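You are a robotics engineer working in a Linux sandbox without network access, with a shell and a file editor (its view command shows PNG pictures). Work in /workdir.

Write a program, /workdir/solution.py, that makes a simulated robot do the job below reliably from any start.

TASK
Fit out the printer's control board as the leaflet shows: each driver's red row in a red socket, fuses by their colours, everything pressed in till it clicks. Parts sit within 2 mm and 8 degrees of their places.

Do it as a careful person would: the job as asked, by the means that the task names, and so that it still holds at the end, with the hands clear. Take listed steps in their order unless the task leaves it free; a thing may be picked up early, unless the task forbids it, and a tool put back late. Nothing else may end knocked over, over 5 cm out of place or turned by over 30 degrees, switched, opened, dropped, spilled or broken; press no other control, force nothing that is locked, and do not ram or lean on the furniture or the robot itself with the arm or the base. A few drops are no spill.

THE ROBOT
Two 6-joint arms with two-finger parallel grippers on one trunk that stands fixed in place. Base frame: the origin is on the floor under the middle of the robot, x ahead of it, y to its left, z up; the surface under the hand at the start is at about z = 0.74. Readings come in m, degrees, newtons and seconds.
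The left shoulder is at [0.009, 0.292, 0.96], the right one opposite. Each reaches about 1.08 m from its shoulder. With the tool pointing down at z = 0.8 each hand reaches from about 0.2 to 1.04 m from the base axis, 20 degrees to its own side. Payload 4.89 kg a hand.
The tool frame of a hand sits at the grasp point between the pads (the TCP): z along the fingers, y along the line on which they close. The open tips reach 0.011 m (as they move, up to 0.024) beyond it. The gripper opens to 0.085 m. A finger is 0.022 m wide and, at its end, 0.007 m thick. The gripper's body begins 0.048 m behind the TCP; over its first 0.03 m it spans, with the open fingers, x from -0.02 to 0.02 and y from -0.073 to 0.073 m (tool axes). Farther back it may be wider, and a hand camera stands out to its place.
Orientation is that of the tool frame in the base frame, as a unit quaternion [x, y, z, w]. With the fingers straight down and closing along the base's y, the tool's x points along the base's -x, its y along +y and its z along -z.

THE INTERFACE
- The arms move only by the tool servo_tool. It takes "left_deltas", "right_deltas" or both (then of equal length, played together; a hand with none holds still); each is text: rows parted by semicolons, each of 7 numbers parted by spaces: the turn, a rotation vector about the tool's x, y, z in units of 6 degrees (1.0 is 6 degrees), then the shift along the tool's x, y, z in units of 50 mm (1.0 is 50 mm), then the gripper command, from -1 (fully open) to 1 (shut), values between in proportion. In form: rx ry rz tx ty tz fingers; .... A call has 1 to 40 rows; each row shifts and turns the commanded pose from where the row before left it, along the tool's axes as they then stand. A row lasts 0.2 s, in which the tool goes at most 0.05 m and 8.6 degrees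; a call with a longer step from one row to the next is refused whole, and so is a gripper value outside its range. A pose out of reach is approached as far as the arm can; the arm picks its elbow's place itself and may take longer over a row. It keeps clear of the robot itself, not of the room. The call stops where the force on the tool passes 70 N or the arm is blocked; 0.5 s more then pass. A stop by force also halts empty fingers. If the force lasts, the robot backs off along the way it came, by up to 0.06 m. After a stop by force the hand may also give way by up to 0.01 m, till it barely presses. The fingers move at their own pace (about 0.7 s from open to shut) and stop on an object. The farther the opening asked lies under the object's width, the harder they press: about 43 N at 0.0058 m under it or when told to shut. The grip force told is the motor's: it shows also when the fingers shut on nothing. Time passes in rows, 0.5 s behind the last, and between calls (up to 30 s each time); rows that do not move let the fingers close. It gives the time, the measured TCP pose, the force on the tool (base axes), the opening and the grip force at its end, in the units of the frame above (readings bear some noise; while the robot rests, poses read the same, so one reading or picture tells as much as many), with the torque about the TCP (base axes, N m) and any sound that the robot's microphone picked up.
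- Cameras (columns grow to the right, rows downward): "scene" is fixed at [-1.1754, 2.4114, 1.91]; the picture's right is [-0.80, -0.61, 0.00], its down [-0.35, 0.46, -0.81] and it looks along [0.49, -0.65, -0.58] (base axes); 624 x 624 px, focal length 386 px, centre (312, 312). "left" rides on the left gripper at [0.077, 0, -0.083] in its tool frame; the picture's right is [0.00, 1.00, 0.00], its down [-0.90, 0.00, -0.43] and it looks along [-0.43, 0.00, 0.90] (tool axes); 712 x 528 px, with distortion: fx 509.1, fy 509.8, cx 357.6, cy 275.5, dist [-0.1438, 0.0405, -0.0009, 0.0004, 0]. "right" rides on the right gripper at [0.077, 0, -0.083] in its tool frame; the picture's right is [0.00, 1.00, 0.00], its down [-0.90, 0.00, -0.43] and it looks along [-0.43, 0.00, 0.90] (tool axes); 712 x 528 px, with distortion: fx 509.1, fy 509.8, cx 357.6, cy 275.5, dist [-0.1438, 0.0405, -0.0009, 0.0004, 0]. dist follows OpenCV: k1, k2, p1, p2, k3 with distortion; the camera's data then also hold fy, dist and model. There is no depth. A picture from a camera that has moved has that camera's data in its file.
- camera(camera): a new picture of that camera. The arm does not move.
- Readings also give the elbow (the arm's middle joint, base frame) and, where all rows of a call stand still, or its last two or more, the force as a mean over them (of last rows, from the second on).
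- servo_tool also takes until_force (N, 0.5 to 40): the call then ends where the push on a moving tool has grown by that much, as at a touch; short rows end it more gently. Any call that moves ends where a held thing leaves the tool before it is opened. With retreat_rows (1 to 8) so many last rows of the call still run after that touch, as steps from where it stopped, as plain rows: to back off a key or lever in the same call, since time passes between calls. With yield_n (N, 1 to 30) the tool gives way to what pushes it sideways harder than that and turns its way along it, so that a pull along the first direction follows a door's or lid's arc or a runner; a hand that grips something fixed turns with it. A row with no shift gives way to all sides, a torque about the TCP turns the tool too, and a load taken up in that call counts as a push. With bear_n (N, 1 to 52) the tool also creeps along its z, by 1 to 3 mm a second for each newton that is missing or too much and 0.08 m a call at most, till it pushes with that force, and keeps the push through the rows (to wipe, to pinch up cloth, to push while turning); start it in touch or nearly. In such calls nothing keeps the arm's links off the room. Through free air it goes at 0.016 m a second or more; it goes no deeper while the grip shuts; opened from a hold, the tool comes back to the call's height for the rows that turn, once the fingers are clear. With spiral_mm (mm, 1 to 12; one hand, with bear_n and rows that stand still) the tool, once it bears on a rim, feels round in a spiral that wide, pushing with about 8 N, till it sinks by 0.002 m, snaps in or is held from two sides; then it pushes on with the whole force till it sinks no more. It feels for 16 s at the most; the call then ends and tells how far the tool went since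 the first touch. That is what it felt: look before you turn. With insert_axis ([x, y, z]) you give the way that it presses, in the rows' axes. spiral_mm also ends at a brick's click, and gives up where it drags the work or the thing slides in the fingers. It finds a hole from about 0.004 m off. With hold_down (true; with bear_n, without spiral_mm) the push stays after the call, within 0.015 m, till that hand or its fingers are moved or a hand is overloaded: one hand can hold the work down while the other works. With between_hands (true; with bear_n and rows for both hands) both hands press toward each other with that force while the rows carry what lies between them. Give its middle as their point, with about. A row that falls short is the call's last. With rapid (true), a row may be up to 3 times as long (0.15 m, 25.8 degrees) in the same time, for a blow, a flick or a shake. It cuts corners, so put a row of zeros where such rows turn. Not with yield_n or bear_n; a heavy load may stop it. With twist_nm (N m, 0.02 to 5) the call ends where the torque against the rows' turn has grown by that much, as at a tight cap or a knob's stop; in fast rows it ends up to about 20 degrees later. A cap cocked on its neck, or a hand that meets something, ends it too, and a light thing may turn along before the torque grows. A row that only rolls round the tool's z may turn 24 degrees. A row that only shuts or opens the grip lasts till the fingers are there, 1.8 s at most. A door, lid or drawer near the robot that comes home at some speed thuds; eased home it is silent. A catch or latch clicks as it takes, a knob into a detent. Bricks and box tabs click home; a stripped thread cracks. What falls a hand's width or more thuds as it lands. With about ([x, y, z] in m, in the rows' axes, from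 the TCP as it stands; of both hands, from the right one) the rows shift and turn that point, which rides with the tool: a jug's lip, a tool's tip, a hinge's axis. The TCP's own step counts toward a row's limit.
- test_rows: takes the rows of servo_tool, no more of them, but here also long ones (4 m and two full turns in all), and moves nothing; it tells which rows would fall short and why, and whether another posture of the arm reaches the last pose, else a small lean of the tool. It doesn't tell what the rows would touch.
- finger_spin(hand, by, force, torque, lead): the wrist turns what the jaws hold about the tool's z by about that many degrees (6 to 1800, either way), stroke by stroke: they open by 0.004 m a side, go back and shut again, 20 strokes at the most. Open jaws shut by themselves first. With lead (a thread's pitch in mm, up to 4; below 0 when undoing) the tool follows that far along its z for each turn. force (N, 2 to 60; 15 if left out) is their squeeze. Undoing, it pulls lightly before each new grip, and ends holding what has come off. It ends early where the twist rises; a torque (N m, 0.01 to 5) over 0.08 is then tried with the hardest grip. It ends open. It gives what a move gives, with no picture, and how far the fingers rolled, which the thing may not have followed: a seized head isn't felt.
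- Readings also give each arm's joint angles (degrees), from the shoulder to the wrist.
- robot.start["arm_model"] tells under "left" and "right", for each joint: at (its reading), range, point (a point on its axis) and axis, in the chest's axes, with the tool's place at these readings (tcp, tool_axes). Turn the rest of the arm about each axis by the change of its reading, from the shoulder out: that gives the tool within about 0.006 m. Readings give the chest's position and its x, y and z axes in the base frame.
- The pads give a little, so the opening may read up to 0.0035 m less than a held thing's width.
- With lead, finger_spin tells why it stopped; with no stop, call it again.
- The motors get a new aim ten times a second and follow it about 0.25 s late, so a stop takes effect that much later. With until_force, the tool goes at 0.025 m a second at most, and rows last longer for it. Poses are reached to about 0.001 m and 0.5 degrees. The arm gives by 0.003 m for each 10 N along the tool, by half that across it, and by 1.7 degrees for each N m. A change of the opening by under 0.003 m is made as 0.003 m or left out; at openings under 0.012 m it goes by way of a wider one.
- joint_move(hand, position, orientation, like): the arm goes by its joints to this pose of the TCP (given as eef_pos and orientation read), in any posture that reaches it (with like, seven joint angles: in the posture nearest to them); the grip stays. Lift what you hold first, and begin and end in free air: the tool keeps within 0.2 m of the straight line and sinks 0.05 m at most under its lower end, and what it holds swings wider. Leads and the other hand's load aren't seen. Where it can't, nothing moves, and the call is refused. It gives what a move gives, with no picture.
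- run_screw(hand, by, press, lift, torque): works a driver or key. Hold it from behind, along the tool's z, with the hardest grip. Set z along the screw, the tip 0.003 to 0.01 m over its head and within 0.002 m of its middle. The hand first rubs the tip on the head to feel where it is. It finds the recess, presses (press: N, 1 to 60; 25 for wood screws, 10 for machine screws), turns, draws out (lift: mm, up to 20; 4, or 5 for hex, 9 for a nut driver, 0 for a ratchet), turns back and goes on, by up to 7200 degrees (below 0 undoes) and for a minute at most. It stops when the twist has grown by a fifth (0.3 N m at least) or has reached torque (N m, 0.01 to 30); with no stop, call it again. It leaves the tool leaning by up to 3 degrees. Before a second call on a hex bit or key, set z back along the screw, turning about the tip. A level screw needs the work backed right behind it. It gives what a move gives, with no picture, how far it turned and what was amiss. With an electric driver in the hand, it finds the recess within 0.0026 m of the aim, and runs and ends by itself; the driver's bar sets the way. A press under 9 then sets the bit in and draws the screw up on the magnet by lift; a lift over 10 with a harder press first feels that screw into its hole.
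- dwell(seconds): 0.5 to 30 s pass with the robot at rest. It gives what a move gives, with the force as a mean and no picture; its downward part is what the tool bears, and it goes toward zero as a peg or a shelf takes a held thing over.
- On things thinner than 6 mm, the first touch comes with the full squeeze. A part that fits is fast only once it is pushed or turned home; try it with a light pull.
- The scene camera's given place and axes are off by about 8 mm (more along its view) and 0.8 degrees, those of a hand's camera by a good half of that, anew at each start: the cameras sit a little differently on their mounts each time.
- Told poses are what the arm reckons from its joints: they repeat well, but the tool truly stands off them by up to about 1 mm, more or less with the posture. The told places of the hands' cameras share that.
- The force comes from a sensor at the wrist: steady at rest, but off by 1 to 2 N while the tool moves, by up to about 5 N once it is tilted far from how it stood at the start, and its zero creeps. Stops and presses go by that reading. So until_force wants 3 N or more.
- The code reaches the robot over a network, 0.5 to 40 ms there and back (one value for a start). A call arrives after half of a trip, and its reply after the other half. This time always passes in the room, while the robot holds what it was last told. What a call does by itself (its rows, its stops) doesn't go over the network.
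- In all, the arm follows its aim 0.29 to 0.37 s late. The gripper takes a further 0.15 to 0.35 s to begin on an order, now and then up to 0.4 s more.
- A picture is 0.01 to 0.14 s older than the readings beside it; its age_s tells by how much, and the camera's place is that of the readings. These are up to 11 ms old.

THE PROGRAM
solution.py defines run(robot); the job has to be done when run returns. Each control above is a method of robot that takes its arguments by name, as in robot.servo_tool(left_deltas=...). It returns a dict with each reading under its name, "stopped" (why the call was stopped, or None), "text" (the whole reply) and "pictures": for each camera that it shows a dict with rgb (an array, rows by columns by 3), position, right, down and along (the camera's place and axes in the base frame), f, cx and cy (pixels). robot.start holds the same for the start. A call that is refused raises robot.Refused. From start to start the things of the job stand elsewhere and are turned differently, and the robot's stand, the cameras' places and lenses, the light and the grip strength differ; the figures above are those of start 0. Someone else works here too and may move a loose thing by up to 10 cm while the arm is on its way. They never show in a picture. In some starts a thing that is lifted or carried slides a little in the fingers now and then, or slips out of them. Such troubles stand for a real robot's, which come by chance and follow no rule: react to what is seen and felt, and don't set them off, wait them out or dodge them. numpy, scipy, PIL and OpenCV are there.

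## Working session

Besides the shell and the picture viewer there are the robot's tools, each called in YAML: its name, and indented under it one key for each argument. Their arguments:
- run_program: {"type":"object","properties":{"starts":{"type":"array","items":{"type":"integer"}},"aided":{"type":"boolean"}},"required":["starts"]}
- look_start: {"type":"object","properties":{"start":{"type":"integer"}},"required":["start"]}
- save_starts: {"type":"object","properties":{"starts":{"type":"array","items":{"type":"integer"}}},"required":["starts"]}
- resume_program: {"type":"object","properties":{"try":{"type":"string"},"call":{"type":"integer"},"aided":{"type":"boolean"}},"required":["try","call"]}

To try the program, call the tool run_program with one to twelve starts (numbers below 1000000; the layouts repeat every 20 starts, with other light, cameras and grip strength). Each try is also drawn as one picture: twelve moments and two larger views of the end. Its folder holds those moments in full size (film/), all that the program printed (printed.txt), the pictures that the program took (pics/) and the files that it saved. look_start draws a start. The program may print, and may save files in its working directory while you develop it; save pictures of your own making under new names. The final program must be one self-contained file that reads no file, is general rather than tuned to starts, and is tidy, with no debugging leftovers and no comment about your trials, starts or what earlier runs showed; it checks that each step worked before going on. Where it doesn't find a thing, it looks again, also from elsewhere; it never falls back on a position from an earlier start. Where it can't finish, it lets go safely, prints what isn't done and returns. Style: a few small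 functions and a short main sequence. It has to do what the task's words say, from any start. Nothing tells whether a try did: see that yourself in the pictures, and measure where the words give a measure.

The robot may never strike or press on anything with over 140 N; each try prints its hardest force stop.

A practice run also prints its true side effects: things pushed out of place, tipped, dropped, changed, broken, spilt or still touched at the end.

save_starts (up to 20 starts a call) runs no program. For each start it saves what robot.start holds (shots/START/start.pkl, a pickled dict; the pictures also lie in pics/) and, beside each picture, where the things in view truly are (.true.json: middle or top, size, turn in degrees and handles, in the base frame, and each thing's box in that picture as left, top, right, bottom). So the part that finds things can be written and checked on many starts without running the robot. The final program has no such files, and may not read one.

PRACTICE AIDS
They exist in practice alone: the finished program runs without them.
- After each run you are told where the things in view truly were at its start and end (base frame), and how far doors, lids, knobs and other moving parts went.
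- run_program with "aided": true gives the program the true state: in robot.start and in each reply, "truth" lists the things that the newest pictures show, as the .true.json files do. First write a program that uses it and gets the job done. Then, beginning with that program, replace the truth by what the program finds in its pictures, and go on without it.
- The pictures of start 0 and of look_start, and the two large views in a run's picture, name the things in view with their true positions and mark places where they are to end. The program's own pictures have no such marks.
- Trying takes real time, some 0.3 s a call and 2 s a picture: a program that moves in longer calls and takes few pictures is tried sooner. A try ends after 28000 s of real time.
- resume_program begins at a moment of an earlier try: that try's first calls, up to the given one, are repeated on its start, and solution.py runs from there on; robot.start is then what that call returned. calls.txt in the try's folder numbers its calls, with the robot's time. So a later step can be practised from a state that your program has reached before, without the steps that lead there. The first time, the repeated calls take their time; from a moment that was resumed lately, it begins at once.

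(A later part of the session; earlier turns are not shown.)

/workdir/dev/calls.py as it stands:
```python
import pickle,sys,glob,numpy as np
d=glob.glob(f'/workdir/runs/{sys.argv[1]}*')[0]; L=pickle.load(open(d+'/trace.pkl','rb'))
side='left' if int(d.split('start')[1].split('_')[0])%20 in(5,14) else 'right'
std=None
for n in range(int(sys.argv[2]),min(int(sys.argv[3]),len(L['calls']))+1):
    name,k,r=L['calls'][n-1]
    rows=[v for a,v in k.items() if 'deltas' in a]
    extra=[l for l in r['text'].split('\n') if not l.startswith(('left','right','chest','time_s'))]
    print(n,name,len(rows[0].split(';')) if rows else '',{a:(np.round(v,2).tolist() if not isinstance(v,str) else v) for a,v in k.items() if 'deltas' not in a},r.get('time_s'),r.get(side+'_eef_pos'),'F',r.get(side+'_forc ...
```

View /workdir/v/a.png

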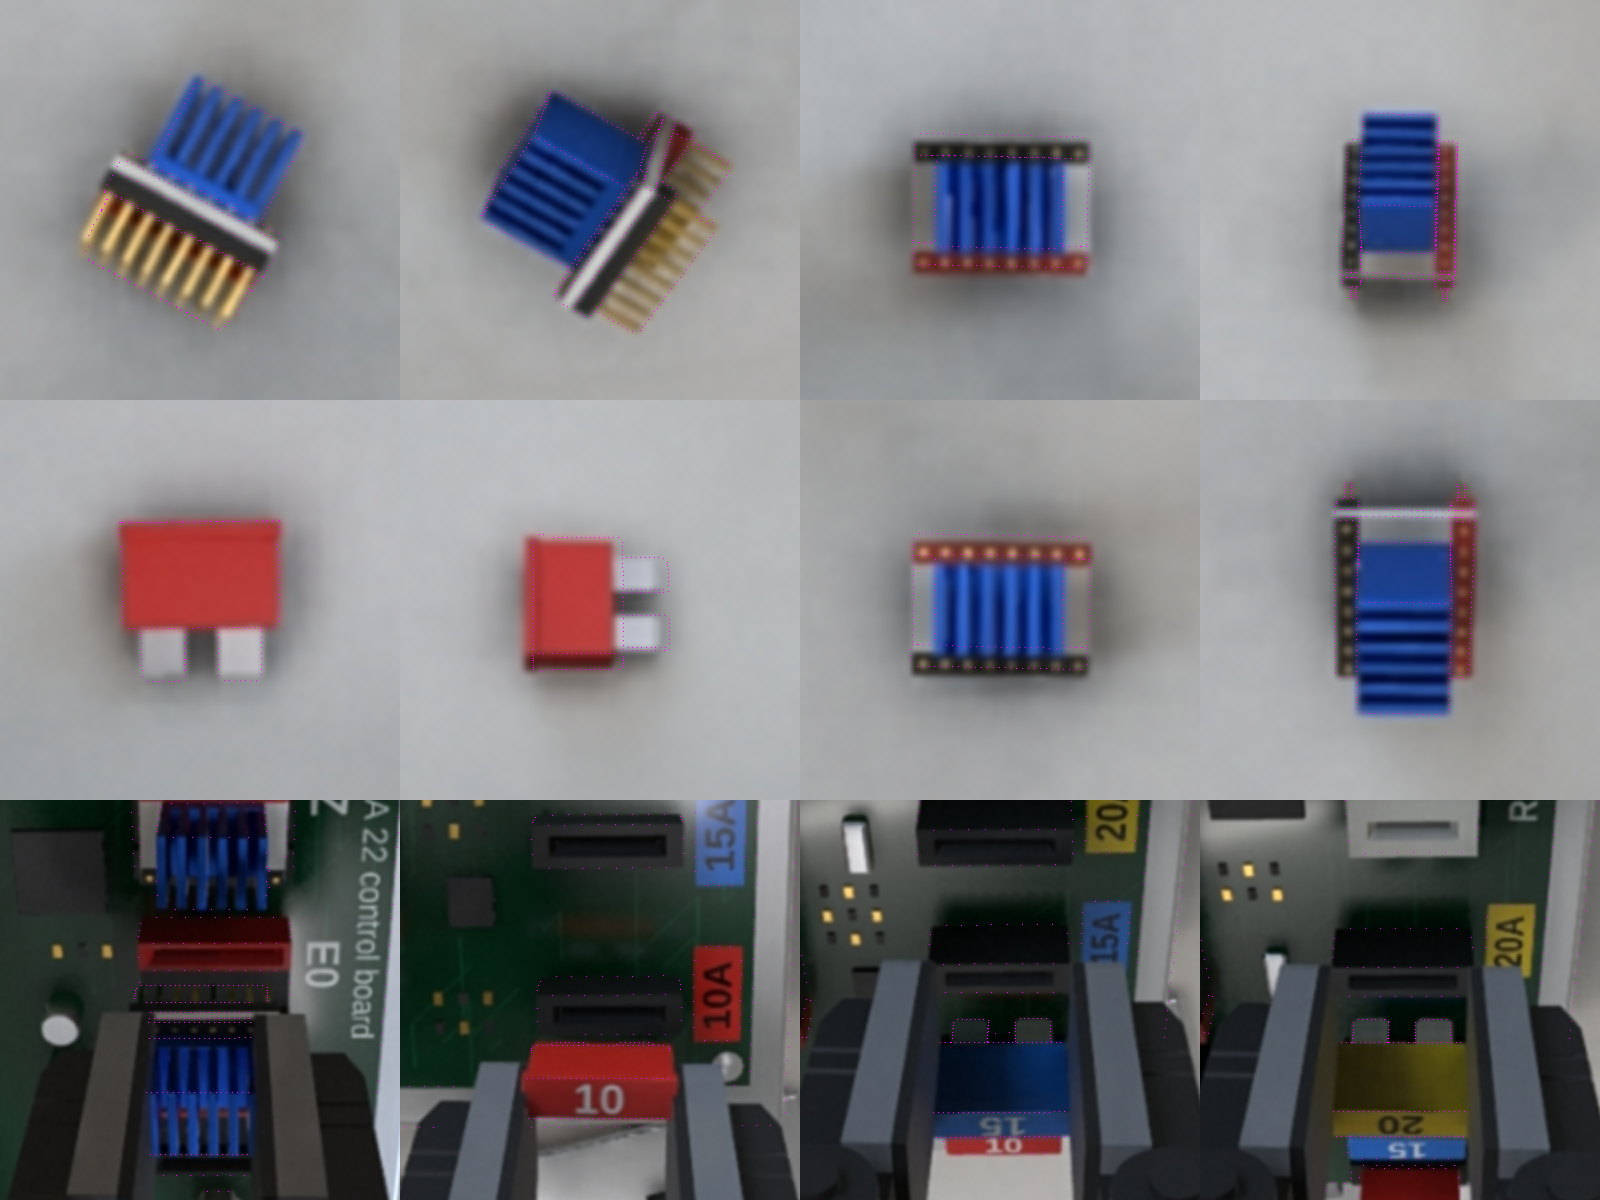

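```bash
cd /workdir; grep -E "checkpoint|inspect|plan|closed|rim|touch|pressed|slid|: it|Not" runs/019_start2/notes.txt | awk -F'[][]' '$2>=290' | cut -c1-185 | grep -v checkpoint | sed -n '1,22p;48,130p'; python3 dev/calls.py 019_start2 1 1523 150 | grep -i -E "passed|70 N|blocked" | cut -c1-300
```

```text
[298] inspect 0.838 driver [666.2  -74.37 748.26] tilt 101.9 xz 0.98 yz 0.00 yaw 179.4 low 0.9 [ 0.59 -1.51  0.93]
[298] plan 11.152 20.3 77.916 24.0 driver [665.61 -72.86 751.5 ] tilt 0.0 xz 0.00 yz 0.00 yaw -0.4 low 0.0
[302] closed 20.3 20.3 [-1.8 -2.9  0. ] [-0.69  0.1   0.17] 54.7
[314] inspect 1.023 driver [665.69 -72.96 752.45] tilt 0.1 xz -0.00 yz 0.00 yaw -0.6 low 0.9 [ 0.07 -0.1   0.95]
[314] plan 0.295 14.0 0.269 0.146 driver [ 851.9  -316.24  808.3 ] tilt 0.2 xz 0.00 yz 0.00 yaw -90.4 low 56.8
[318] closed 14.1 14.0 [-0.2  0.1  0.2] [ 0.34 -0.57  0.42] 54.5
[325] rim [ 0.7   0.18 15.45] [-0.   -0.29  0.14] [0.  0.  0.3] 14.1 None [([0.852, -0.317, 0.823], -90.0, 0)]
[332] touch [0.16 0.32 0.25] [ 0.16 -0.29  0.14] [-0.2  0.3  6.1] 14.1 None [([0.852, -0.316, 0.808], -90.0, 0)]
[336] pressed [-0.05  0.3  -1.25] [ 0.32 -0.29  0.14] [-11.1  -0.7  38.3] 14.1 None [([0.852, -0.316, 0.807], -90.0, 0)]
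[345] inspect 1.115 red fuse [ 845.01 -526.89  743.96] tilt 88.0 xz -1.00 yz 0.00 yaw 70.7 low 1.4 [ 0.25 -0.76  1.52]
[345] plan 11.618 19.0 0.112 0.0 red fuse [665.61 -72.86 742.5 ] tilt 88.0 xz -1.00 yz 0.00 yaw 179.6 low 0.0
[349] closed 19.2 19.0 [ 0.  -0.1  0.4] [-0.08 -0.37 -0.12] 54.6
[361] inspect 1.115 red fuse [666.29 -73.42 743.52] tilt 88.1 xz -1.00 yz -0.00 yaw 178.9 low 1.0 [ 0.68 -0.56  1.02]
[361] plan 5.112 19.0 78.9 9.001 red fuse [ 807.98 -185.7   805.66] tilt 0.2 xz -0.00 yz -0.00 yaw 89.6 low 56.1
[365] closed 18.9 19.0 [-1.8 -3.4 -0.3] [-0.68 -0.45  0.05] 54.4
[375] rim [ 0.18 -2.89  6.62] [ 0.04 -0.08  0.28] [-2.2  0.4  6.2] 18.9 None [([0.811, -0.187, 0.811], -90.0, 1)]
[378] touch [ 0.   -0.43  5.74] [-0.04 -0.16  0.27] [-0.1  2.5  6. ] 18.9 None [([0.808, -0.186, 0.811], -90.0, 2)]
[389] touch [-0.31 -0.35  5.66] [ 0.3  0.  -0.2] [-1.3 -0.2  6.1] 18.9 None [([0.808, -0.186, 0.811], -91.0, 2)]
[397] touch [-0.18 -0.4   5.91] [-0.42 -0.23 -0.12] [-1.4  0.   6. ] 18.9 None [([0.808, -0.187, 0.811], -91.0, 3)]
[405] touch [ 0.98 -0.58  5.88] [-0.34 -0.18  0.49] [-1.1 -0.2  6.2] 18.9 None [([0.808, -0.186, 0.811], -90.0, 2)]
[414] touch [ 0.24 -0.72  5.98] [ 0.33  0.01 -0.11] [-1.7  0.3  6.2] 18.9 None [([0.809, -0.186, 0.811], -91.0, 1)]
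[424] touch [0.5  0.96 6.21] [-0.1  -0.62 -0.05] [0.2 2.5 5.7] 18.9 None [([0.807, -0.186, 0.811], -91.0, 1)]
[702] closed 18.9 19.0 [-1.9 -3.   0.8] [-0.46  0.37 -0.46] 55.1
[712] rim [ 0.72 -2.85  5.51] [-0.46 -0.4   0.12] [-1.2  0.3  5. ] 18.9 None [([0.811, -0.185, 0.811], -90.0, 1)]
[715] touch [ 0.18 -0.23  5.06] [-0.22 -0.16  0.14] [1.2 2.9 5.1] 18.9 None [([0.808, -0.186, 0.811], -90.0, 1)]
[723] touch [ 0.12 -0.53  5.29] [-0.23 -0.27  0.07] [-0.1  2.4  5.9] 18.9 None [([0.808, -0.186, 0.811], -90.0, 1)]
[732] touch [-0.42 -0.62  5.35] [-0.08 -0.11  0.04] [0.1 2.7 6.2] 18.9 None [([0.808, -0.186, 0.811], -90.0, 1)]
[740] touch [ 0.55 -0.4   5.54] [-0.23  0.32  0.06] [-1.4 -0.1  6.4] 18.9 None [([0.808, -0.186, 0.811], -90.0, 1)]
[748] touch [ 0.18 -0.98  5.61] [ 0.01 -0.18  0.12] [-1.5  0.2  4.9] 18.9 None [([0.809, -0.186, 0.811], -90.0, 1)]
[755] touch [0.22 0.65 5.22] [-0.03 -0.31 -0.33] [-1.3 -0.1  5. ] 18.9 None [([0.808, -0.186, 0.811], -91.0, 1)]
[759] red fuse: it does not go in
[765] Not done: red fuse
[771] inspect 1.102 blue fuse [ 693.85 -370.49  743.62] tilt 88.1 xz -1.00 yz 0.00 yaw 109.7 low 1.1 [0.34 0.03 1.22]
[771] plan 26.065 19.0 0.109 0.0 blue fuse [ 662.58 -496.94  742.5 ] tilt 88.0 xz -1.00 yz 0.00 yaw 89.6 low 0.0
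[775] closed 19.2 19.0 [-0.2  0.3  1.1] [0.35 0.22 0.61] 54.8
[787] inspect 1.079 blue fuse [ 663.53 -497.4   743.52] tilt 88.0 xz -1.00 yz -0.00 yaw 88.2 low 1.0 [ 0.95 -0.46  1.02]
[787] plan 19.55 19.1 69.096 21.0 blue fuse [ 662.58 -496.94  749.5 ] tilt 90.0 xz 0.00 yz 1.00 yaw 179.6 low 0.0
[791] closed 12.5 19.1 [-1.9 -2.3  0.7] [-0.48 -0.38  0.39] 54.4
[803] inspect 0.712 blue fuse [ 665.85 -497.73  749.92] tilt 90.0 xz 0.00 yz 1.00 yaw 178.6 low 0.4 [ 3.27 -0.79  0.42]
[803] blue fuse: it is not where it was
[838] inspect 0.861 blue fuse [ 665.67 -497.98  749.79] tilt 89.7 xz -0.00 yz 1.00 yaw 178.2 low 0.3 [ 0.3  -2.19  0.44]
[838] plan 5.623 5.5 74.737 15.0 blue fuse [ 807.81 -212.26  806.2 ] tilt 0.1 xz 0.00 yz -0.00 yaw 89.4 low 56.6
[843] closed 5.6 5.5 [-2.1 -3.1  0.5] [-0.56 -0.11  1.27] 53.0
[847] has slid? [ 0.01 -0.04 -0.  ] 0.27
[847] blue fuse: it has shifted in the fingers
[887] inspect 0.909 blue fuse [ 665.08 -498.74  749.96] tilt 90.0 xz 0.00 yz 1.00 yaw 178.0 low 0.5 [ 0.94 -2.    0.56]
[887] plan 5.644 5.5 75.04 15.0 blue fuse [ 807.68 -212.12  806.13] tilt 0.0 xz -0.00 yz -0.00 yaw 89.4 low 56.6
[892] closed 5.6 5.5 [-1.9 -2.9  0.1] [ 0.37  0.06 -0.13] 52.8
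[902] rim [-0.37 -3.18  5.87] [-0.17  0.18  0.11] [-2.  -0.2  6. ] 5.1 None [([0.81, -0.212, 0.811], -91.0, 2)]
[905] touch [ 0.08 -0.21  4.95] [-0.06 -0.1  -0.31] [-1.3 -0.5  5.7] 5.1 None [([0.807, -0.212, 0.81], -91.0, 2)]
[917] touch [ 0.24 -0.08  5.11] [-0.28 -0.2  -0.21] [0.1 2.3 6.7] 5.1 None [([0.807, -0.212, 0.81], -91.0, 2)]
[926] touch [-0.05 -0.47  4.36] [-0.16  0.28  0.05] [0.1 2.4 6.1] 5.1 None [([0.807, -0.212, 0.81], -91.0, 2)]
[930] pressed [ 0.3  -1.05 -1.62] [-0.97  0.16  0.07] [-7.9  0.3 39.9] 5.1 None [([0.807, -0.212, 0.805], -91.0, 0)]
[939] inspect 1.111 yellow fuse [ 759.53 -491.22  743.15] tilt 88.0 xz -1.00 yz -0.00 yaw -52.4 low 0.6 [0.45 0.54 0.54]
[939] plan 26.054 19.0 0.052 0.0 yellow fuse [ 662.7  -493.59  742.5 ] tilt 88.0 xz -1.00 yz 0.00 yaw 89.6 low 0.0
[943] closed 19.2 19.0 [-0.3  0.3  0.7] [0.09 0.41 0.51] 55.0
[955] inspect 1.173 yellow fuse [ 663.69 -494.4   744.16] tilt 88.1 xz -1.00 yz -0.00 yaw 90.0 low 1.7 [ 0.98 -0.81  1.66]
[955] plan 19.544 19.1 69.042 21.0 yellow fuse [ 662.7  -493.59  749.5 ] tilt 90.0 xz 0.00 yz 1.00 yaw 179.6 low 0.0
[959] closed 18.9 19.1 [-2.  -1.7  0. ] [-0.46 -1.22 -0.91] 54.5
[971] inspect 0.762 yellow fuse [ 662.78 -494.84  750.07] tilt 89.9 xz 0.00 yz 1.00 yaw -179.0 low 0.6 [ 0.07 -1.25  0.57]
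[971] yellow fuse: it is not where it was
[1006] inspect 0.81 yellow fuse [ 662.59 -494.9   749.85] tilt 89.8 xz 0.00 yz 1.00 yaw -178.6 low 0.4 [ 6.64 -2.28  0.44]
[1006] plan 5.627 5.5 74.813 15.0 yellow fuse [ 807.66 -238.46  806.14] tilt 0.0 xz 0.00 yz -0.00 yaw 89.5 low 56.6
[1011] closed 5.1 5.5 [-1.6 -2.4 -0.5] [ 1.14 -0.3   0.8 ] 52.2
[1022] rim [ 0.13 -3.35  5.64] [-0.27  0.12 -0.17] [-1.9 -0.2  5.6] 5.1 None [([0.81, -0.238, 0.811], -91.0, 2)]
[1025] touch [ 0.16 -0.15  4.41] [-0.04 -0.05  0.32] [ 0.7 -1.3  7. ] 5.1 None [([0.807, -0.238, 0.81], -90.0, 2)]
[1028] pressed [ 0.05 -0.51 -0.7 ] [-0.61 -0.05  0.32] [-4.6 -2.8 31.5] 5.1 None [([0.807, -0.238, 0.805], -90.0, 2)]
[1037] inspect 1.08 relay [ 934.66 -220.37  748.39] tilt 89.7 xz 0.00 yz 1.00 yaw -70.5 low 0.5 [-2.15  1.14  0.87]
[1037] plan 8.954 22.0 5.701 6.0 relay [ 662.87 -496.01  747.75] tilt 90.0 xz 0.00 yz 1.00 yaw 179.6 low 0.0
[1041] closed 22.1 22.0 [0.2 0.6 1.2] [ 1.17  0.31 -0.39] 54.1
[1054] inspect 1.119 relay [ 663.26 -497.    748.8 ] tilt 89.9 xz 0.00 yz 1.00 yaw 179.1 low 1.0 [ 0.39 -1.    1.05]
[1054] plan 3.914 22.0 74.837 15.0 relay [ 804.72 -272.94  810.36] tilt 0.1 xz -0.00 yz 0.00 yaw -90.5 low 54.4
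[1058] closed 22.1 22.0 [-1.9 -2.4 -0.1] [ 0.24 -0.6   0.1 ] 54.3
[1068] rim [ 2.25 -0.06  7.84] [ 0.2  -0.05 -0.14] [-1.1  0.8  5.7] 22.1 None [([0.805, -0.274, 0.818], -91.0, 1)]
[1071] touch [0.38 0.38 6.61] [-0.27  0.25  0.4 ] [-1.5  0.   7.3] 22.1 None [([0.805, -0.273, 0.817], -90.0, 1)]
[1077] pressed [0.27 0.5  0.03] [-0.39 -0.09  0.44] [-13.   -0.7  52.8] 22.1 None [([0.805, -0.273, 0.81], -90.0, 0)]
[1086] inspect 1.097 plug [ 940.22 -362.24  747.06] tilt 90.0 xz 0.00 yz 1.00 yaw -119.4 low 1.4 [-2.25 -1.02  1.38]
[1086] plan 9.082 20.4 59.977 30.0 plug [ 662.87 -496.01  751.05] tilt 0.0 xz 0.00 yz 0.00 yaw -0.4 low 0.0
[1090] closed 20.3 20.4 [-3.   1.5  0. ] [1.01 1.52 0.09] 55.0
[1102] inspect 1.014 plug [ 663.35 -496.33  752.08] tilt 0.2 xz 0.00 yz 0.00 yaw -0.6 low 1.0 [ 0.47 -0.32  1.03]
[1102] plan 0.443 11.2 0.187 0.244 plug [ 799.98 -302.88  806.3 ] tilt 0.2 xz -0.00 yz 0.00 yaw -90.5 low 55.2
[1106] closed 11.2 11.2 [0.  1.2 0.8] [-0.38 -0.04 -0.18] 54.9
[1118] rim [-0.17 -2.    5.94] [ 0.1  -0.08  0.  ] [2.6 1.1 6.1] 11.2 None [([0.799, -0.302, 0.812], -90.0, 2)]
[1122] touch [-0.38 -0.86  5.76] [-0.87 -0.09  0.  ] [-5.8  0.   7.4] 11.2 None [([0.8, -0.302, 0.811], -90.0, 0)]
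[1134] touch [ 0.45 -0.67  5.76] [ 0.19 -0.25  0.39] [-0.9  1.   5.8] 11.2 None [([0.8, -0.303, 0.812], -90.0, 1)]
[1142] touch [ 0.73 -0.51  5.56] [-0.16  0.12 -0.25] [-1.3  0.5  4.5] 11.2 None [([0.801, -0.303, 0.812], -90.0, 0)]
[1149] touch [-0.6  -0.48  5.79] [-0.04 -0.01  0.06] [-3.8 -2.4  6.4] 11.2 None [([0.802, -0.302, 0.812], -90.0, 1)]
[1160] touch [-0.08  0.02  5.14] [-0.    0.25 -0.18] [-6.5 -0.2  4.5] 11.2 None [([0.803, -0.303, 0.811], -90.0, 1)]
[1168] touch [-0.27 -1.21  5.54] [0.38 0.33 0.09] [-1.6  0.5  6.1] 11.2 None [([0.803, -0.303, 0.812], -89.0, 0)]
[1172] plug: it does not go in
[1214] inspect 0.981 plug [ 664.17 -496.19  752.17] tilt 0.3 xz -0.00 yz -0.00 yaw -1.0 low 1.1 [1.92 0.77 1.2 ]
[1214] plan 0.442 11.2 0.271 0.051 plug [ 803.43 -303.94  805.78] tilt 0.1 xz 0.00 yz 0.00 yaw -89.3 low 54.7
[1218] closed 11.5 11.2 [-0.3  0.3  0.6] [ 0.59 -0.36 -1.68] 54.3
[1222] has slid? [-0.06 -0.32  0.  ] 0.417
[1229] rim [ 0.14 -1.9   5.13] [ 0.08 -0.24  0.1 ] [-0.8  0.6  6. ] 11.2 None [([0.802, -0.304, 0.811], -89.0, 2)]
[1237] touch [-0.1   0.25  5.43] [0.32 0.33 0.18] [-2.8  0.2  6.3] 11.2 None [([0.804, -0.303, 0.811], -89.0, 1)]
[1244] touch [ 0.37 -0.4   5.92] [ 0.08 -0.21 -0.47] [-2.   0.5  6. ] 11.2 None [([0.805, -0.304, 0.812], -89.0, 1)]
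[1254] touch [ 0.73 -0.72  5.26] [-0.02 -0.18  0.38] [-3.  -0.1  5.3] 11.2 None [([0.805, -0.305, 0.811], -88.0, 0)]
[1255] pressed [ 0.73 -0.83  5.26] [-0.18 -0.18  0.38] [-1.   0.3 -0.4] 11.2 None [([0.805, -0.305, 0.811], -88.0, 0)]
[1273] inspect 1.169 plug [ 778.27 -613.19  746.46] tilt 89.9 xz 0.00 yz 1.00 yaw 139.9 low 0.8 [0.41 1.07 0.69]
[1273] plan 9.019 20.4 62.95 27.0 plug [ 661.02 -503.56  751.05] tilt 0.0 xz 0.00 yz 0.00 yaw -0.4 low 0.0
[1278] closed 20.3 20.4 [-0.3 -3.6  0.9] [ 0.15 -0.03 -0.57] 54.6
[1290] inspect 1.047 plug [ 660.46 -503.68  751.81] tilt 0.1 xz 0.00 yz 0.00 yaw -0.8 low 0.7 [-0.57 -0.11  0.76]
[1290] plan 0.45 11.2 0.158 0.03 plug [ 806.37 -334.5   806.5 ] tilt 0.1 xz 0.00 yz 0.00 yaw -88.6 low 55.4
[1294] closed 11.2 11.2 [-0.8  0.6  0.4] [0.03 1.02 0.11] 55.0
1031 servo_tool 7 {} 2186.7 [0.7976, -0.2378, 0.8205] F [-0.6, 1.1, -0.2] gap 0.0128 0.1 ['stops so far: 1, the hardest at 70 N', 'stopped in row 3 (right hand): the force on the tool passed its limit at 70 N (the readings are from after the stop); the commanded pose is now the me'] ['stops so far']
1032 servo_tool 17 {} 2190.8 [0.9368, -0.2665, 0.8733] F [-1.1, 2.2, 0.1] gap 0.0851 0.1 ['stops so far: 1, the hardest at 70 N'] ['stops so far']
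1033 dwell  {'seconds': 0.5} 2191.8 [0.9368, -0.2666, 0.873] F [-1.1, 2.0, 0.1] gap 0.0851 0.0 ['stops so far: 1, the hardest at 70 N'] ['stops so far']
1035 servo_tool 14 {} 2195.3 [0.9157, -0.2218, 0.8722] F [0.2, 0.3, 0.1] gap 0.0851 0.1 ['stops so far: 1, the hardest at 70 N'] ['stops so far']
1036 dwell  {'seconds': 0.5} 2196.4 [0.9157, -0.2216, 0.8722] F [0.2, 0.4, -0.2] gap 0.0851 0.0 ['stops so far: 1, the hardest at 70 N'] ['stops so far']
1038 servo_tool 11 {} 2203.7 [0.9368, -0.2281, 0.8726] F [-0.4, 1.1, 0.7] gap 0.0288 0.1 ['stops so far: 1, the hardest at 70 N'] ['stops so far']
1039 servo_tool 29 {'until_force': 4} 2210.2 [0.9383, -0.2273, 0.7657] F [0.0, 1.1, 0.4] gap 0.0288 0.0 ['stops so far: 1, the hardest at 70 N'] ['stops so far']
1040 servo_tool 1 {} 2211.7 [0.9383, -0.2273, 0.766] F [-0.2, 0.5, 1.5] gap 0.0221 54.8 ['stops so far: 1, the hardest at 70 N'] ['stops so far']
1041 dwell  {'seconds': 0.5} 2212.7 [0.9383, -0.2273, 0.766] F [0.2, 0.6, 1.2] gap 0.0221 54.1 ['stops so far: 1, the hardest at 70 N'] ['stops so far']
1042 servo_tool 11 {} 2215.7 [0.9381, -0.2273, 0.8724] F [-0.2, 0.9, -0.4] gap 0.0221 55.3 ['stops so far: 1, the hardest at 70 N'] ['stops so far']
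1043 servo_tool 23 {} 2221.0 [0.6568, -0.4961, 0.8036] F [0.1, 1.1, 0.3] gap 0.0221 55.0 ['stops so far: 1, the hardest at 70 N'] ['stops so far']
1044 servo_tool 16 {'until_force': 4} 2224.8 [0.6545, -0.4959, 0.7658] F [-0.1, 0.7, 0.8] gap 0.0221 54.6 ['stops so far: 1, the hardest at 70 N', "stopped in row 16 (right hand): the force on the tool changed by as much as was asked; the commanded pose now lies on the row's line, as far along as "]
1045 servo_tool 1 {} 2226.1 [0.6546, -0.4959, 0.7659] F [-0.3, 0.9, -0.1] gap 0.0288 0.0 ['stops so far: 1, the hardest at 70 N'] ['stops so far']
1046 dwell  {'seconds': 0.5} 2227.1 [0.6546, -0.4959, 0.7659] F [-0.3, 0.9, 0.2] gap 0.0288 0.1 ['stops so far: 1, the hardest at 70 N'] ['stops so far']
1047 servo_tool 11 {} 2230.0 [0.6549, -0.4962, 0.8729] F [-0.3, 1.0, -0.6] gap 0.0288 0.2 ['stops so far: 1, the hardest at 70 N'] ['stops so far']
1048 servo_tool 3 {} 2232.1 [0.6189, -0.497, 0.8735] F [0.0, 0.6, -0.4] gap 0.0851 0.1 ['stops so far: 1, the hardest at 70 N'] ['stops so far']
1049 dwell  {'seconds': 0.5} 2233.1 [0.6187, -0.4969, 0.8737] F [-0.1, 0.6, -0.6] gap 0.0851 0.1 ['stops so far: 1, the hardest at 70 N'] ['stops so far']
1051 servo_tool 40 {} 2241.9 [0.6614, -0.376, 0.8731] F [0.4, -3.8, 1.9] gap 0.0851 0.1 ['stops so far: 1, the hardest at 70 N'] ['stops so far']
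1052 servo_tool 1 {} 2242.7 [0.663, -0.373, 0.8713] F [0.2, -3.5, 1.8] gap 0.0851 0.0 ['stops so far: 1, the hardest at 70 N'] ['stops so far']
1053 dwell  {'seconds': 0.5} 2243.8 [0.6631, -0.373, 0.8712] F [0.5, -4.0, 1.7] gap 0.0851 0.0 ['stops so far: 1, the hardest at 70 N'] ['stops so far']
1055 servo_tool 27 {} 2251.5 [0.6415, -0.4966, 0.8646] F [-1.4, -1.6, -1.0] gap 0.0291 0.0 ['stops so far: 1, the hardest at 70 N'] ['stops so far']
1056 servo_tool 29 {'until_force': 4} 2257.9 [0.6411, -0.4972, 0.7583] F [-2.1, -2.1, -0.2] gap 0.0291 0.0 ['stops so far: 1, the hardest at 70 N'] ['stops so far']
1057 servo_tool 1 {} 2259.4 [0.6411, -0.4972, 0.7583] F [-2.2, -2.3, -0.1] gap 0.0221 55.1 ['stops so far: 1, the hardest at 70 N'] ['stops so far']
1058 dwell  {'seconds': 0.5} 2260.4 [0.6411, -0.4972, 0.7583] F [-1.9, -2.4, -0.1] gap 0.0221 54.3 ['stops so far: 1, the hardest at 70 N'] ['stops so far']
1059 servo_tool 6 {} 2262.3 [0.6411, -0.4973, 0.7981] F [-1.9, -2.0, -1.6] gap 0.0221 54.5 ['stops so far: 1, the hardest at 70 N'] ['stops so far']
1060 servo_tool 18 {} 2266.6 [0.8152, -0.2734, 0.8852] F [-0.5, 0.2, 1.0] gap 0.0221 54.7 ['stops so far: 1, the hardest at 70 N'] ['stops so far']
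1061 dwell  {'seconds': 0.5} 2267.6 [0.8153, -0.2737, 0.8849] F [-0.3, 0.7, 0.9] gap 0.0221 54.5 ['stops so far: 1, the hardest at 70 N'] ['stops so far']
1063 servo_tool 10 {'until_force': 5} 2270.9 [0.8152, -0.2737, 0.8479] F [-0.1, 0.7, 1.2] gap 0.0221 55.1 ['stops so far: 1, the hardest at 70 N'] ['stops so far']
< truncated lines 134-445 >
...0, -0.8, 0.9] gap 0.0112 54.8 ['stops so far: 1, the hardest at 70 N'] ['stops so far']
1429 servo_tool 10 {'until_force': 5} 2928.1 [0.8132, -0.3366, 0.8399] F [-0.7, -0.1, 0.6] gap 0.0112 54.6 ['stops so far: 1, the hardest at 70 N', "stopped in row 3 (right hand): the force on the tool changed by as much as was asked; the commanded pose now lies on the row's line, as far along as t"
1430 servo_tool 4 {'bear_n': 6, 'insert_axis': [0.0, 0.01, 1.0]} 2929.6 [0.8132, -0.3366, 0.8399] F [-2.7, 0.0, 5.8] gap 0.0112 55.0 ['stops so far: 1, the hardest at 70 N'] ['stops so far']
1431 servo_tool 5 {'until_force': 4} 2931.3 [0.8133, -0.3368, 0.8409] F [-3.4, 1.5, 0.4] gap 0.0112 55.0 ['stops so far: 1, the hardest at 70 N'] ['stops so far']
1432 servo_tool 3 {} 2932.5 [0.8134, -0.3371, 0.8513] F [-0.8, 0.9, -0.3] gap 0.0112 54.6 ['stops so far: 1, the hardest at 70 N'] ['stops so far']
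1433 dwell  {'seconds': 0.5} 2933.6 [0.8134, -0.3369, 0.8511] F [-0.3, 0.4, -0.5] gap 0.0112 55.0 ['stops so far: 1, the hardest at 70 N'] ['stops so far']
1435 servo_tool 2 {} 2935.3 [0.8141, -0.3374, 0.8447] F [-0.6, 0.5, 0.5] gap 0.0112 55.1 ['stops so far: 1, the hardest at 70 N'] ['stops so far']
1436 servo_tool 2 {} 2936.4 [0.8147, -0.337, 0.8456] F [-0.7, 0.4, 0.0] gap 0.0112 54.5 ['stops so far: 1, the hardest at 70 N'] ['stops so far']
1437 servo_tool 10 {'until_force': 5} 2937.9 [0.8142, -0.3371, 0.8406] F [-1.1, 0.4, 0.5] gap 0.0112 54.8 ['stops so far: 1, the hardest at 70 N', "stopped in row 5 (right hand): the force on the tool changed by as much as was asked; the commanded pose now lies on the row's line, as far along as t"]
1438 servo_tool 4 {'bear_n': 6, 'insert_axis': [0.0, 0.01, 1.0]} 2939.4 [0.8145, -0.3372, 0.84] F [-1.8, 0.7, 4.5] gap 0.0112 54.6 ['stops so far: 1, the hardest at 70 N'] ['stops so far']
1439 servo_tool 4 {'until_force': 4} 2940.8 [0.8142, -0.3377, 0.8408] F [-3.0, 1.0, -0.2] gap 0.0112 55.0 ['stops so far: 1, the hardest at 70 N'] ['stops so far']
1440 servo_tool 3 {} 2942.1 [0.815, -0.3366, 0.8519] F [-0.6, 0.3, -0.6] gap 0.0112 54.8 ['stops so far: 1, the hardest at 70 N'] ['stops so far']
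1441 dwell  {'seconds': 0.5} 2943.2 [0.8149, -0.3367, 0.8518] F [-0.5, -0.1, -0.6] gap 0.0112 55.0 ['stops so far: 1, the hardest at 70 N'] ['stops so far']
1443 servo_tool 2 {} 2944.9 [0.8161, -0.3377, 0.8474] F [-1.2, 0.6, 3.4] gap 0.0112 55.2 ['stops so far: 1, the hardest at 70 N'] ['stops so far']
1444 servo_tool 2 {} 2946.0 [0.8156, -0.3387, 0.8453] F [-0.7, 0.7, 0.2] gap 0.0112 54.2 ['stops so far: 1, the hardest at 70 N'] ['stops so far']
1445 servo_tool 2 {} 2947.1 [0.8148, -0.338, 0.8454] F [-0.4, 0.3, -0.2] gap 0.0112 54.5 ['stops so far: 1, the hardest at 70 N'] ['stops so far']
1446 servo_tool 2 {} 2948.1 [0.8156, -0.3387, 0.8452] F [-0.7, 0.2, -0.1] gap 0.0112 54.9 ['stops so far: 1, the hardest at 70 N'] ['stops so far']
1447 servo_tool 2 {} 2949.2 [0.8147, -0.3381, 0.8459] F [-0.6, 0.6, -0.4] gap 0.0112 54.4 ['stops so far: 1, the hardest at 70 N'] ['stops so far']
1448 servo_tool 2 {} 2950.2 [0.8156, -0.3387, 0.8455] F [-0.7, 0.5, -0.3] gap 0.0112 54.3 ['stops so far: 1, the hardest at 70 N'] ['stops so far']
1449 servo_tool 10 {'until_force': 5} 2951.9 [0.8147, -0.3388, 0.8406] F [-0.7, 0.6, 0.5] gap 0.0112 55.2 ['stops so far: 1, the hardest at 70 N', "stopped in row 6 (right hand): the force on the tool changed by as much as was asked; the commanded pose now lies on the row's line, as far along as t"]
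1450 servo_tool 4 {'bear_n': 6, 'insert_axis': [0.0, -0.0, 1.0]} 2953.4 [0.815, -0.3387, 0.8401] F [-5.3, -0.1, 6.0] gap 0.0112 54.6 ['stops so far: 1, the hardest at 70 N'] ['stops so far']
1451 servo_tool 4 {'until_force': 4} 2954.9 [0.8152, -0.3387, 0.8404] F [-4.0, -0.4, 0.5] gap 0.0112 54.8 ['stops so far: 1, the hardest at 70 N'] ['stops so far']
1452 servo_tool 3 {} 2956.1 [0.816, -0.3368, 0.8523] F [-0.5, 0.5, -0.6] gap 0.0112 54.2 ['stops so far: 1, the hardest at 70 N'] ['stops so far']
1453 dwell  {'seconds': 0.5} 2957.2 [0.8163, -0.3369, 0.8524] F [-0.7, 0.4, -0.3] gap 0.0112 54.7 ['stops so far: 1, the hardest at 70 N'] ['stops so far']
1455 servo_tool 3 {} 2959.1 [0.8159, -0.3357, 0.8451] F [-0.3, -0.2, 0.3] gap 0.0112 54.8 ['stops so far: 1, the hardest at 70 N'] ['stops so far']
1456 servo_tool 2 {} 2960.2 [0.8159, -0.3358, 0.8447] F [-0.2, 0.2, -0.1] gap 0.0112 54.4 ['stops so far: 1, the hardest at 70 N'] ['stops so far']
1457 servo_tool 2 {} 2961.2 [0.8154, -0.3365, 0.8449] F [-0.2, 0.7, -0.2] gap 0.0112 54.3 ['stops so far: 1, the hardest at 70 N'] ['stops so far']
1458 servo_tool 2 {} 2962.3 [0.8156, -0.3363, 0.8444] F [-0.6, 0.6, 0.1] gap 0.0112 54.9 ['stops so far: 1, the hardest at 70 N'] ['stops so far']
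1459 servo_tool 10 {'until_force': 5} 2963.9 [0.8154, -0.3364, 0.8403] F [-0.9, 0.6, 1.0] gap 0.0112 54.4 ['stops so far: 1, the hardest at 70 N', "stopped in row 5 (right hand): the force on the tool changed by as much as was asked; the commanded pose now lies on the row's line, as far along as t"]
1460 servo_tool 4 {'bear_n': 6, 'insert_axis': [0.01, -0.0, 1.0]} 2965.4 [0.8156, -0.3363, 0.8402] F [-3.4, -1.7, 4.7] gap 0.0112 54.5 ['stops so far: 1, the hardest at 70 N'] ['stops so far']
1461 servo_tool 4 {'until_force': 4} 2966.9 [0.8168, -0.3357, 0.8419] F [-0.9, 0.7, 0.2] gap 0.0112 54.7 ['stops so far: 1, the hardest at 70 N'] ['stops so far']
1462 servo_tool 3 {} 2968.1 [0.8157, -0.3379, 0.851] F [-0.7, 0.6, -0.7] gap 0.0112 54.7 ['stops so far: 1, the hardest at 70 N'] ['stops so far']
1463 dwell  {'seconds': 0.5} 2969.2 [0.8156, -0.3378, 0.8508] F [-0.7, 0.9, -0.5] gap 0.0112 54.6 ['stops so far: 1, the hardest at 70 N'] ['stops so far']
1465 servo_tool 2 {} 2970.9 [0.817, -0.3374, 0.8444] F [-0.4, 0.5, 0.3] gap 0.0112 55.2 ['stops so far: 1, the hardest at 70 N'] ['stops so far']
1466 servo_tool 2 {} 2971.9 [0.8171, -0.3369, 0.8447] F [-3.6, 0.4, 1.0] gap 0.0112 54.6 ['stops so far: 1, the hardest at 70 N'] ['stops so far']
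1467 servo_tool 2 {} 2973.0 [0.8172, -0.3377, 0.8453] F [-3.7, 0.6, 1.3] gap 0.0112 54.1 ['stops so far: 1, the hardest at 70 N'] ['stops so far']
1468 servo_tool 2 {} 2974.1 [0.8173, -0.3372, 0.8452] F [-6.5, -0.3, 1.9] gap 0.0112 54.7 ['stops so far: 1, the hardest at 70 N'] ['stops so far']
1469 servo_tool 2 {} 2975.1 [0.8175, -0.3372, 0.8455] F [-6.3, -0.5, 2.2] gap 0.0112 54.8 ['stops so far: 1, the hardest at 70 N'] ['stops so far']
1470 servo_tool 10 {'until_force': 5} 2976.6 [0.8179, -0.3369, 0.8409] F [-1.0, 0.3, 0.2] gap 0.0112 54.9 ['stops so far: 1, the hardest at 70 N', "stopped in row 5 (right hand): the force on the tool changed by as much as was asked; the commanded pose now lies on the row's line, as far along as t"]
1471 servo_tool 4 {'bear_n': 6, 'insert_axis': [0.01, 0.0, 1.0]} 2978.1 [0.8181, -0.3369, 0.8408] F [-6.3, -0.7, 6.7] gap 0.0112 55.1 ['stops so far: 1, the hardest at 70 N'] ['stops so far']
1472 servo_tool 4 {'until_force': 4} 2979.2 [0.8176, -0.3369, 0.8408] F [-1.9, -0.4, 0.5] gap 0.0112 54.7 ['stops so far: 1, the hardest at 70 N', "stopped in row 3 (right hand): the force on the tool changed by as much as was asked; the commanded pose now lies on the row's line, as far along as t"]
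1473 servo_tool 1 {} 2980.4 [0.8191, -0.3366, 0.841] F [-0.8, 0.1, -0.1] gap 0.0179 0.0 ['stops so far: 1, the hardest at 70 N'] ['stops so far']
1474 dwell  {'seconds': 0.5} 2981.5 [0.8191, -0.3366, 0.8411] F [-0.4, 0.1, -0.3] gap 0.0179 0.1 ['stops so far: 1, the hardest at 70 N'] ['stops so far']
1475 servo_tool 6 {} 2983.3 [0.8189, -0.3367, 0.8715] F [-0.1, 0.3, -0.5] gap 0.0179 0.1 ['stops so far: 1, the hardest at 70 N'] ['stops so far']
1476 servo_tool 1 {} 2984.6 [0.8188, -0.3367, 0.8717] F [0.0, 0.6, -0.4] gap 0.0 43.5 ['stops so far: 1, the hardest at 70 N'] ['stops so far']
1477 dwell  {'seconds': 0.5} 2985.6 [0.8188, -0.3367, 0.8716] F [-0.4, 0.3, -0.3] gap 0.0 43.5 ['stops so far: 1, the hardest at 70 N'] ['stops so far']
1478 servo_tool 2 {} 2986.7 [0.8171, -0.3353, 0.8717] F [-0.4, 0.5, -0.2] gap 0.0 43.9 ['stops so far: 1, the hardest at 70 N'] ['stops so far']
1479 servo_tool 14 {'until_force': 4} 2988.6 [0.817, -0.3363, 0.8498] F [-0.9, -0.3, 1.2] gap 0.0 43.8 ['stops so far: 1, the hardest at 70 N', "stopped in row 7 (right hand): the force on the tool changed by as much as was asked; the commanded pose now lies on the row's line, as far along as t"] ['
1480 servo_tool 4 {'bear_n': 16, 'insert_axis': [0.01, 0.0, 1.0]} 2990.1 [0.8181, -0.3371, 0.847] F [-2.9, -3.9, 15.2] gap 0.0 44.9 ['stops so far: 1, the hardest at 70 N'] ['stops so far']
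1481 servo_tool 4 {'bear_n': 24, 'insert_axis': [0.01, 0.0, 1.0]} 2991.6 [0.8181, -0.3372, 0.8468] F [-3.4, -5.0, 23.5] gap 0.0 44.8 ['stops so far: 1, the hardest at 70 N'] ['stops so far']
1482 servo_tool 4 {'bear_n': 32, 'insert_axis': [0.01, -0.0, 1.0]} 2993.0 [0.8181, -0.3374, 0.8466] F [-5.4, -5.5, 30.9] gap 0.0 44.2 ['stops so far: 1, the hardest at 70 N'] ['stops so far']
1483 servo_tool 4 {'bear_n': 40, 'insert_axis': [0.01, -0.0, 1.0]} 2994.5 [0.8181, -0.3376, 0.8465] F [-7.6, -5.8, 40.5] gap 0.0 44.9 ['stops so far: 1, the hardest at 70 N'] ['stops so far']
1484 servo_tool 4 {'bear_n': 48, 'insert_axis': [0.01, -0.01, 1.0]} 2995.9 [0.8185, -0.338, 0.8461] F [-9.7, -5.9, 48.0] gap 0.0 45.0 ['stops so far: 1, the hardest at 70 N'] ['stops so far']
1485 servo_tool 4 {'bear_n': 52, 'insert_axis': [0.01, -0.01, 1.0]} 2997.4 [0.8185, -0.3382, 0.846] F [-11.3, -5.9, 51.8] gap 0.0 44.1 ['stops so far: 1, the hardest at 70 N'] ['stops so far']
1486 servo_tool 4 {'bear_n': 52, 'insert_axis': [0.0, -0.01, 1.0]} 2998.9 [0.8185, -0.3382, 0.846] F [-10.9, -6.0, 52.0] gap 0.0 44.7 ['stops so far: 1, the hardest at 70 N'] ['stops so far']
1487 servo_tool 5 {} 2999.9 [0.819, -0.3379, 0.8402] F [-2.1, 1.0, 3.6] gap 0.0 43.5 ['heard: snap', 'stops so far: 2, the hardest at 70 N', 'stopped in row 3 (right hand): the force on the tool passed its limit at 70 N (the readings are from after the stop); the commanded pose is now the me'] ['hea
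1488 servo_tool 9 {} 3002.4 [0.6713, -0.2848, 0.8728] F [-1.0, 1.3, -0.4] gap 0.0848 0.0 ['stops so far: 2, the hardest at 70 N'] ['stops so far']
1489 dwell  {'seconds': 0.5} 3003.5 [0.6715, -0.2848, 0.8728] F [-0.8, 1.5, 0.0] gap 0.0848 0.0 ['stops so far: 2, the hardest at 70 N'] ['stops so far']
1491 servo_tool 14 {} 3007.0 [0.6507, -0.2399, 0.8713] F [-0.3, 0.0, -0.4] gap 0.0848 0.0 ['stops so far: 2, the hardest at 70 N'] ['stops so far']
1492 dwell  {'seconds': 0.5} 3008.0 [0.6507, -0.2399, 0.8712] F [-0.5, -0.1, -0.1] gap 0.0848 0.1 ['stops so far: 2, the hardest at 70 N'] ['stops so far']
1494 servo_tool 14 {} 3013.1 [0.6703, -0.2403, 0.8703] F [-0.9, 1.0, 0.2] gap 0.0467 0.0 ['stops so far: 2, the hardest at 70 N'] ['stops so far']
1495 servo_tool 29 {'until_force': 4} 3019.5 [0.671, -0.2402, 0.7668] F [-0.5, 0.3, 0.5] gap 0.0467 0.1 ['stops so far: 2, the hardest at 70 N'] ['stops so far']
1496 servo_tool 1 {} 3021.6 [0.6707, -0.2402, 0.768] F [-1.4, 0.2, 3.6] gap 0.04 54.3 ['stops so far: 2, the hardest at 70 N'] ['stops so far']
1497 dwell  {'seconds': 0.5} 3022.7 [0.6707, -0.2401, 0.768] F [-2.2, 0.2, 4.8] gap 0.04 54.4 ['stops so far: 2, the hardest at 70 N'] ['stops so far']
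1498 servo_tool 8 {} 3024.9 [0.6704, -0.2401, 0.8354] F [-0.6, 0.4, -0.8] gap 0.04 54.2 ['stops so far: 2, the hardest at 70 N'] ['stops so far']
1499 servo_tool 25 {} 3030.6 [0.8613, -0.2609, 0.8753] F [-0.7, 0.6, -0.8] gap 0.04 54.1 ['stops so far: 2, the hardest at 70 N'] ['stops so far']
1500 dwell  {'seconds': 0.5} 3031.6 [0.8612, -0.2609, 0.8751] F [-1.3, 0.4, -0.4] gap 0.04 54.3 ['stops so far: 2, the hardest at 70 N'] ['stops so far']
1502 servo_tool 2 {'until_force': 5} 3033.4 [0.8623, -0.2597, 0.8688] F [-0.8, 0.9, -0.3] gap 0.04 54.5 ['stops so far: 2, the hardest at 70 N'] ['stops so far']
1503 dwell  {'seconds': 0.5} 3034.5 [0.8627, -0.2596, 0.8685] F [-0.7, 0.9, -0.4] gap 0.04 54.8 ['stops so far: 2, the hardest at 70 N'] ['stops so far']
1505 servo_tool 2 {} 3036.2 [0.8625, -0.2596, 0.8619] F [-0.7, 0.8, 0.2] gap 0.04 54.4 ['stops so far: 2, the hardest at 70 N'] ['stops so far']
1506 servo_tool 2 {} 3037.3 [0.862, -0.2605, 0.8624] F [-0.6, 0.5, -0.5] gap 0.04 54.5 ['stops so far: 2, the hardest at 70 N'] ['stops so far']
1507 servo_tool 2 {} 3038.4 [0.8625, -0.2601, 0.862] F [-0.6, 0.1, -0.6] gap 0.04 54.5 ['stops so far: 2, the hardest at 70 N'] ['stops so far']
1508 servo_tool 10 {'until_force': 5} 3039.9 [0.8624, -0.26, 0.8592] F [-1.8, 0.0, 1.5] gap 0.04 55.0 ['stops so far: 2, the hardest at 70 N', "stopped in row 5 (right hand): the force on the tool changed by as much as was asked; the commanded pose now lies on the row's line, as far along as t"] ['s
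1509 servo_tool 4 {'bear_n': 6, 'insert_axis': [0.0, -0.01, 1.0]} 3041.6 [0.8624, -0.2602, 0.8547] F [-0.4, 0.4, 3.8] gap 0.04 54.4 ['stops so far: 2, the hardest at 70 N'] ['stops so far']
1510 servo_tool 4 {'bear_n': 16, 'insert_axis': [0.0, -0.01, 1.0]} 3043.0 [0.8626, -0.2601, 0.8545] F [-1.9, 0.2, 15.4] gap 0.04 54.5 ['stops so far: 2, the hardest at 70 N'] ['stops so far']
1511 servo_tool 4 {'bear_n': 24, 'insert_axis': [0.0, -0.0, 1.0]} 3044.5 [0.8627, -0.26, 0.8544] F [-4.5, -0.3, 24.2] gap 0.04 54.4 ['stops so far: 2, the hardest at 70 N'] ['stops so far']
1512 servo_tool 4 {'bear_n': 32, 'insert_axis': [0.0, -0.0, 1.0]} 3045.9 [0.8626, -0.2599, 0.8539] F [-6.6, -0.3, 31.2] gap 0.04 54.4 ['stops so far: 2, the hardest at 70 N'] ['stops so far']
1513 servo_tool 4 {'bear_n': 40, 'insert_axis': [0.01, -0.01, 1.0]} 3047.4 [0.8624, -0.26, 0.8532] F [-8.9, 0.1, 38.1] gap 0.04 54.4 ['heard: snap', 'stops so far: 2, the hardest at 70 N'] ['heard', 'stops so far']
1514 servo_tool 4 {'bear_n': 48, 'insert_axis': [0.0, -0.01, 1.0]} 3048.9 [0.8624, -0.26, 0.8531] F [-13.1, -0.3, 48.5] gap 0.04 54.5 ['stops so far: 2, the hardest at 70 N'] ['stops so far']
1515 servo_tool 1 {} 3051.0 [0.8623, -0.26, 0.8531] F [-0.4, 0.7, 0.5] gap 0.0467 0.0 ['stops so far: 2, the hardest at 70 N'] ['stops so far']
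1516 dwell  {'seconds': 0.5} 3052.0 [0.8623, -0.26, 0.8532] F [-0.4, 0.5, 0.2] gap 0.0467 0.1 ['stops so far: 2, the hardest at 70 N'] ['stops so far']
1517 servo_tool 5 {} 3053.7 [0.8628, -0.2599, 0.8442] F [-0.7, 0.8, 0.0] gap 0.0467 0.0 ['stops so far: 2, the hardest at 70 N'] ['stops so far']
1518 servo_tool 6 {} 3055.6 [0.8423, -0.3066, 0.9598] F [-1.3, 1.9, -0.7] gap 0.0851 0.1 ['stops so far: 2, the hardest at 70 N'] ['stops so far']
1519 dwell  {'seconds': 0.5} 3056.6 [0.8423, -0.3067, 0.9597] F [-1.4, 2.1, -0.4] gap 0.0851 0.0 ['stops so far: 2, the hardest at 70 N'] ['stops so far']
1521 servo_tool 14 {} 3060.1 [0.7983, -0.2612, 0.9598] F [-0.3, 0.4, -0.5] gap 0.0851 0.2 ['stops so far: 2, the hardest at 70 N'] ['stops so far']
1522 dwell  {'seconds': 0.5} 3061.2 [0.7982, -0.2614, 0.9598] F [-0.5, 0.5, -0.4] gap 0.0851 0.0 ['stops so far: 2, the hardest at 70 N'] ['stops so far']
```

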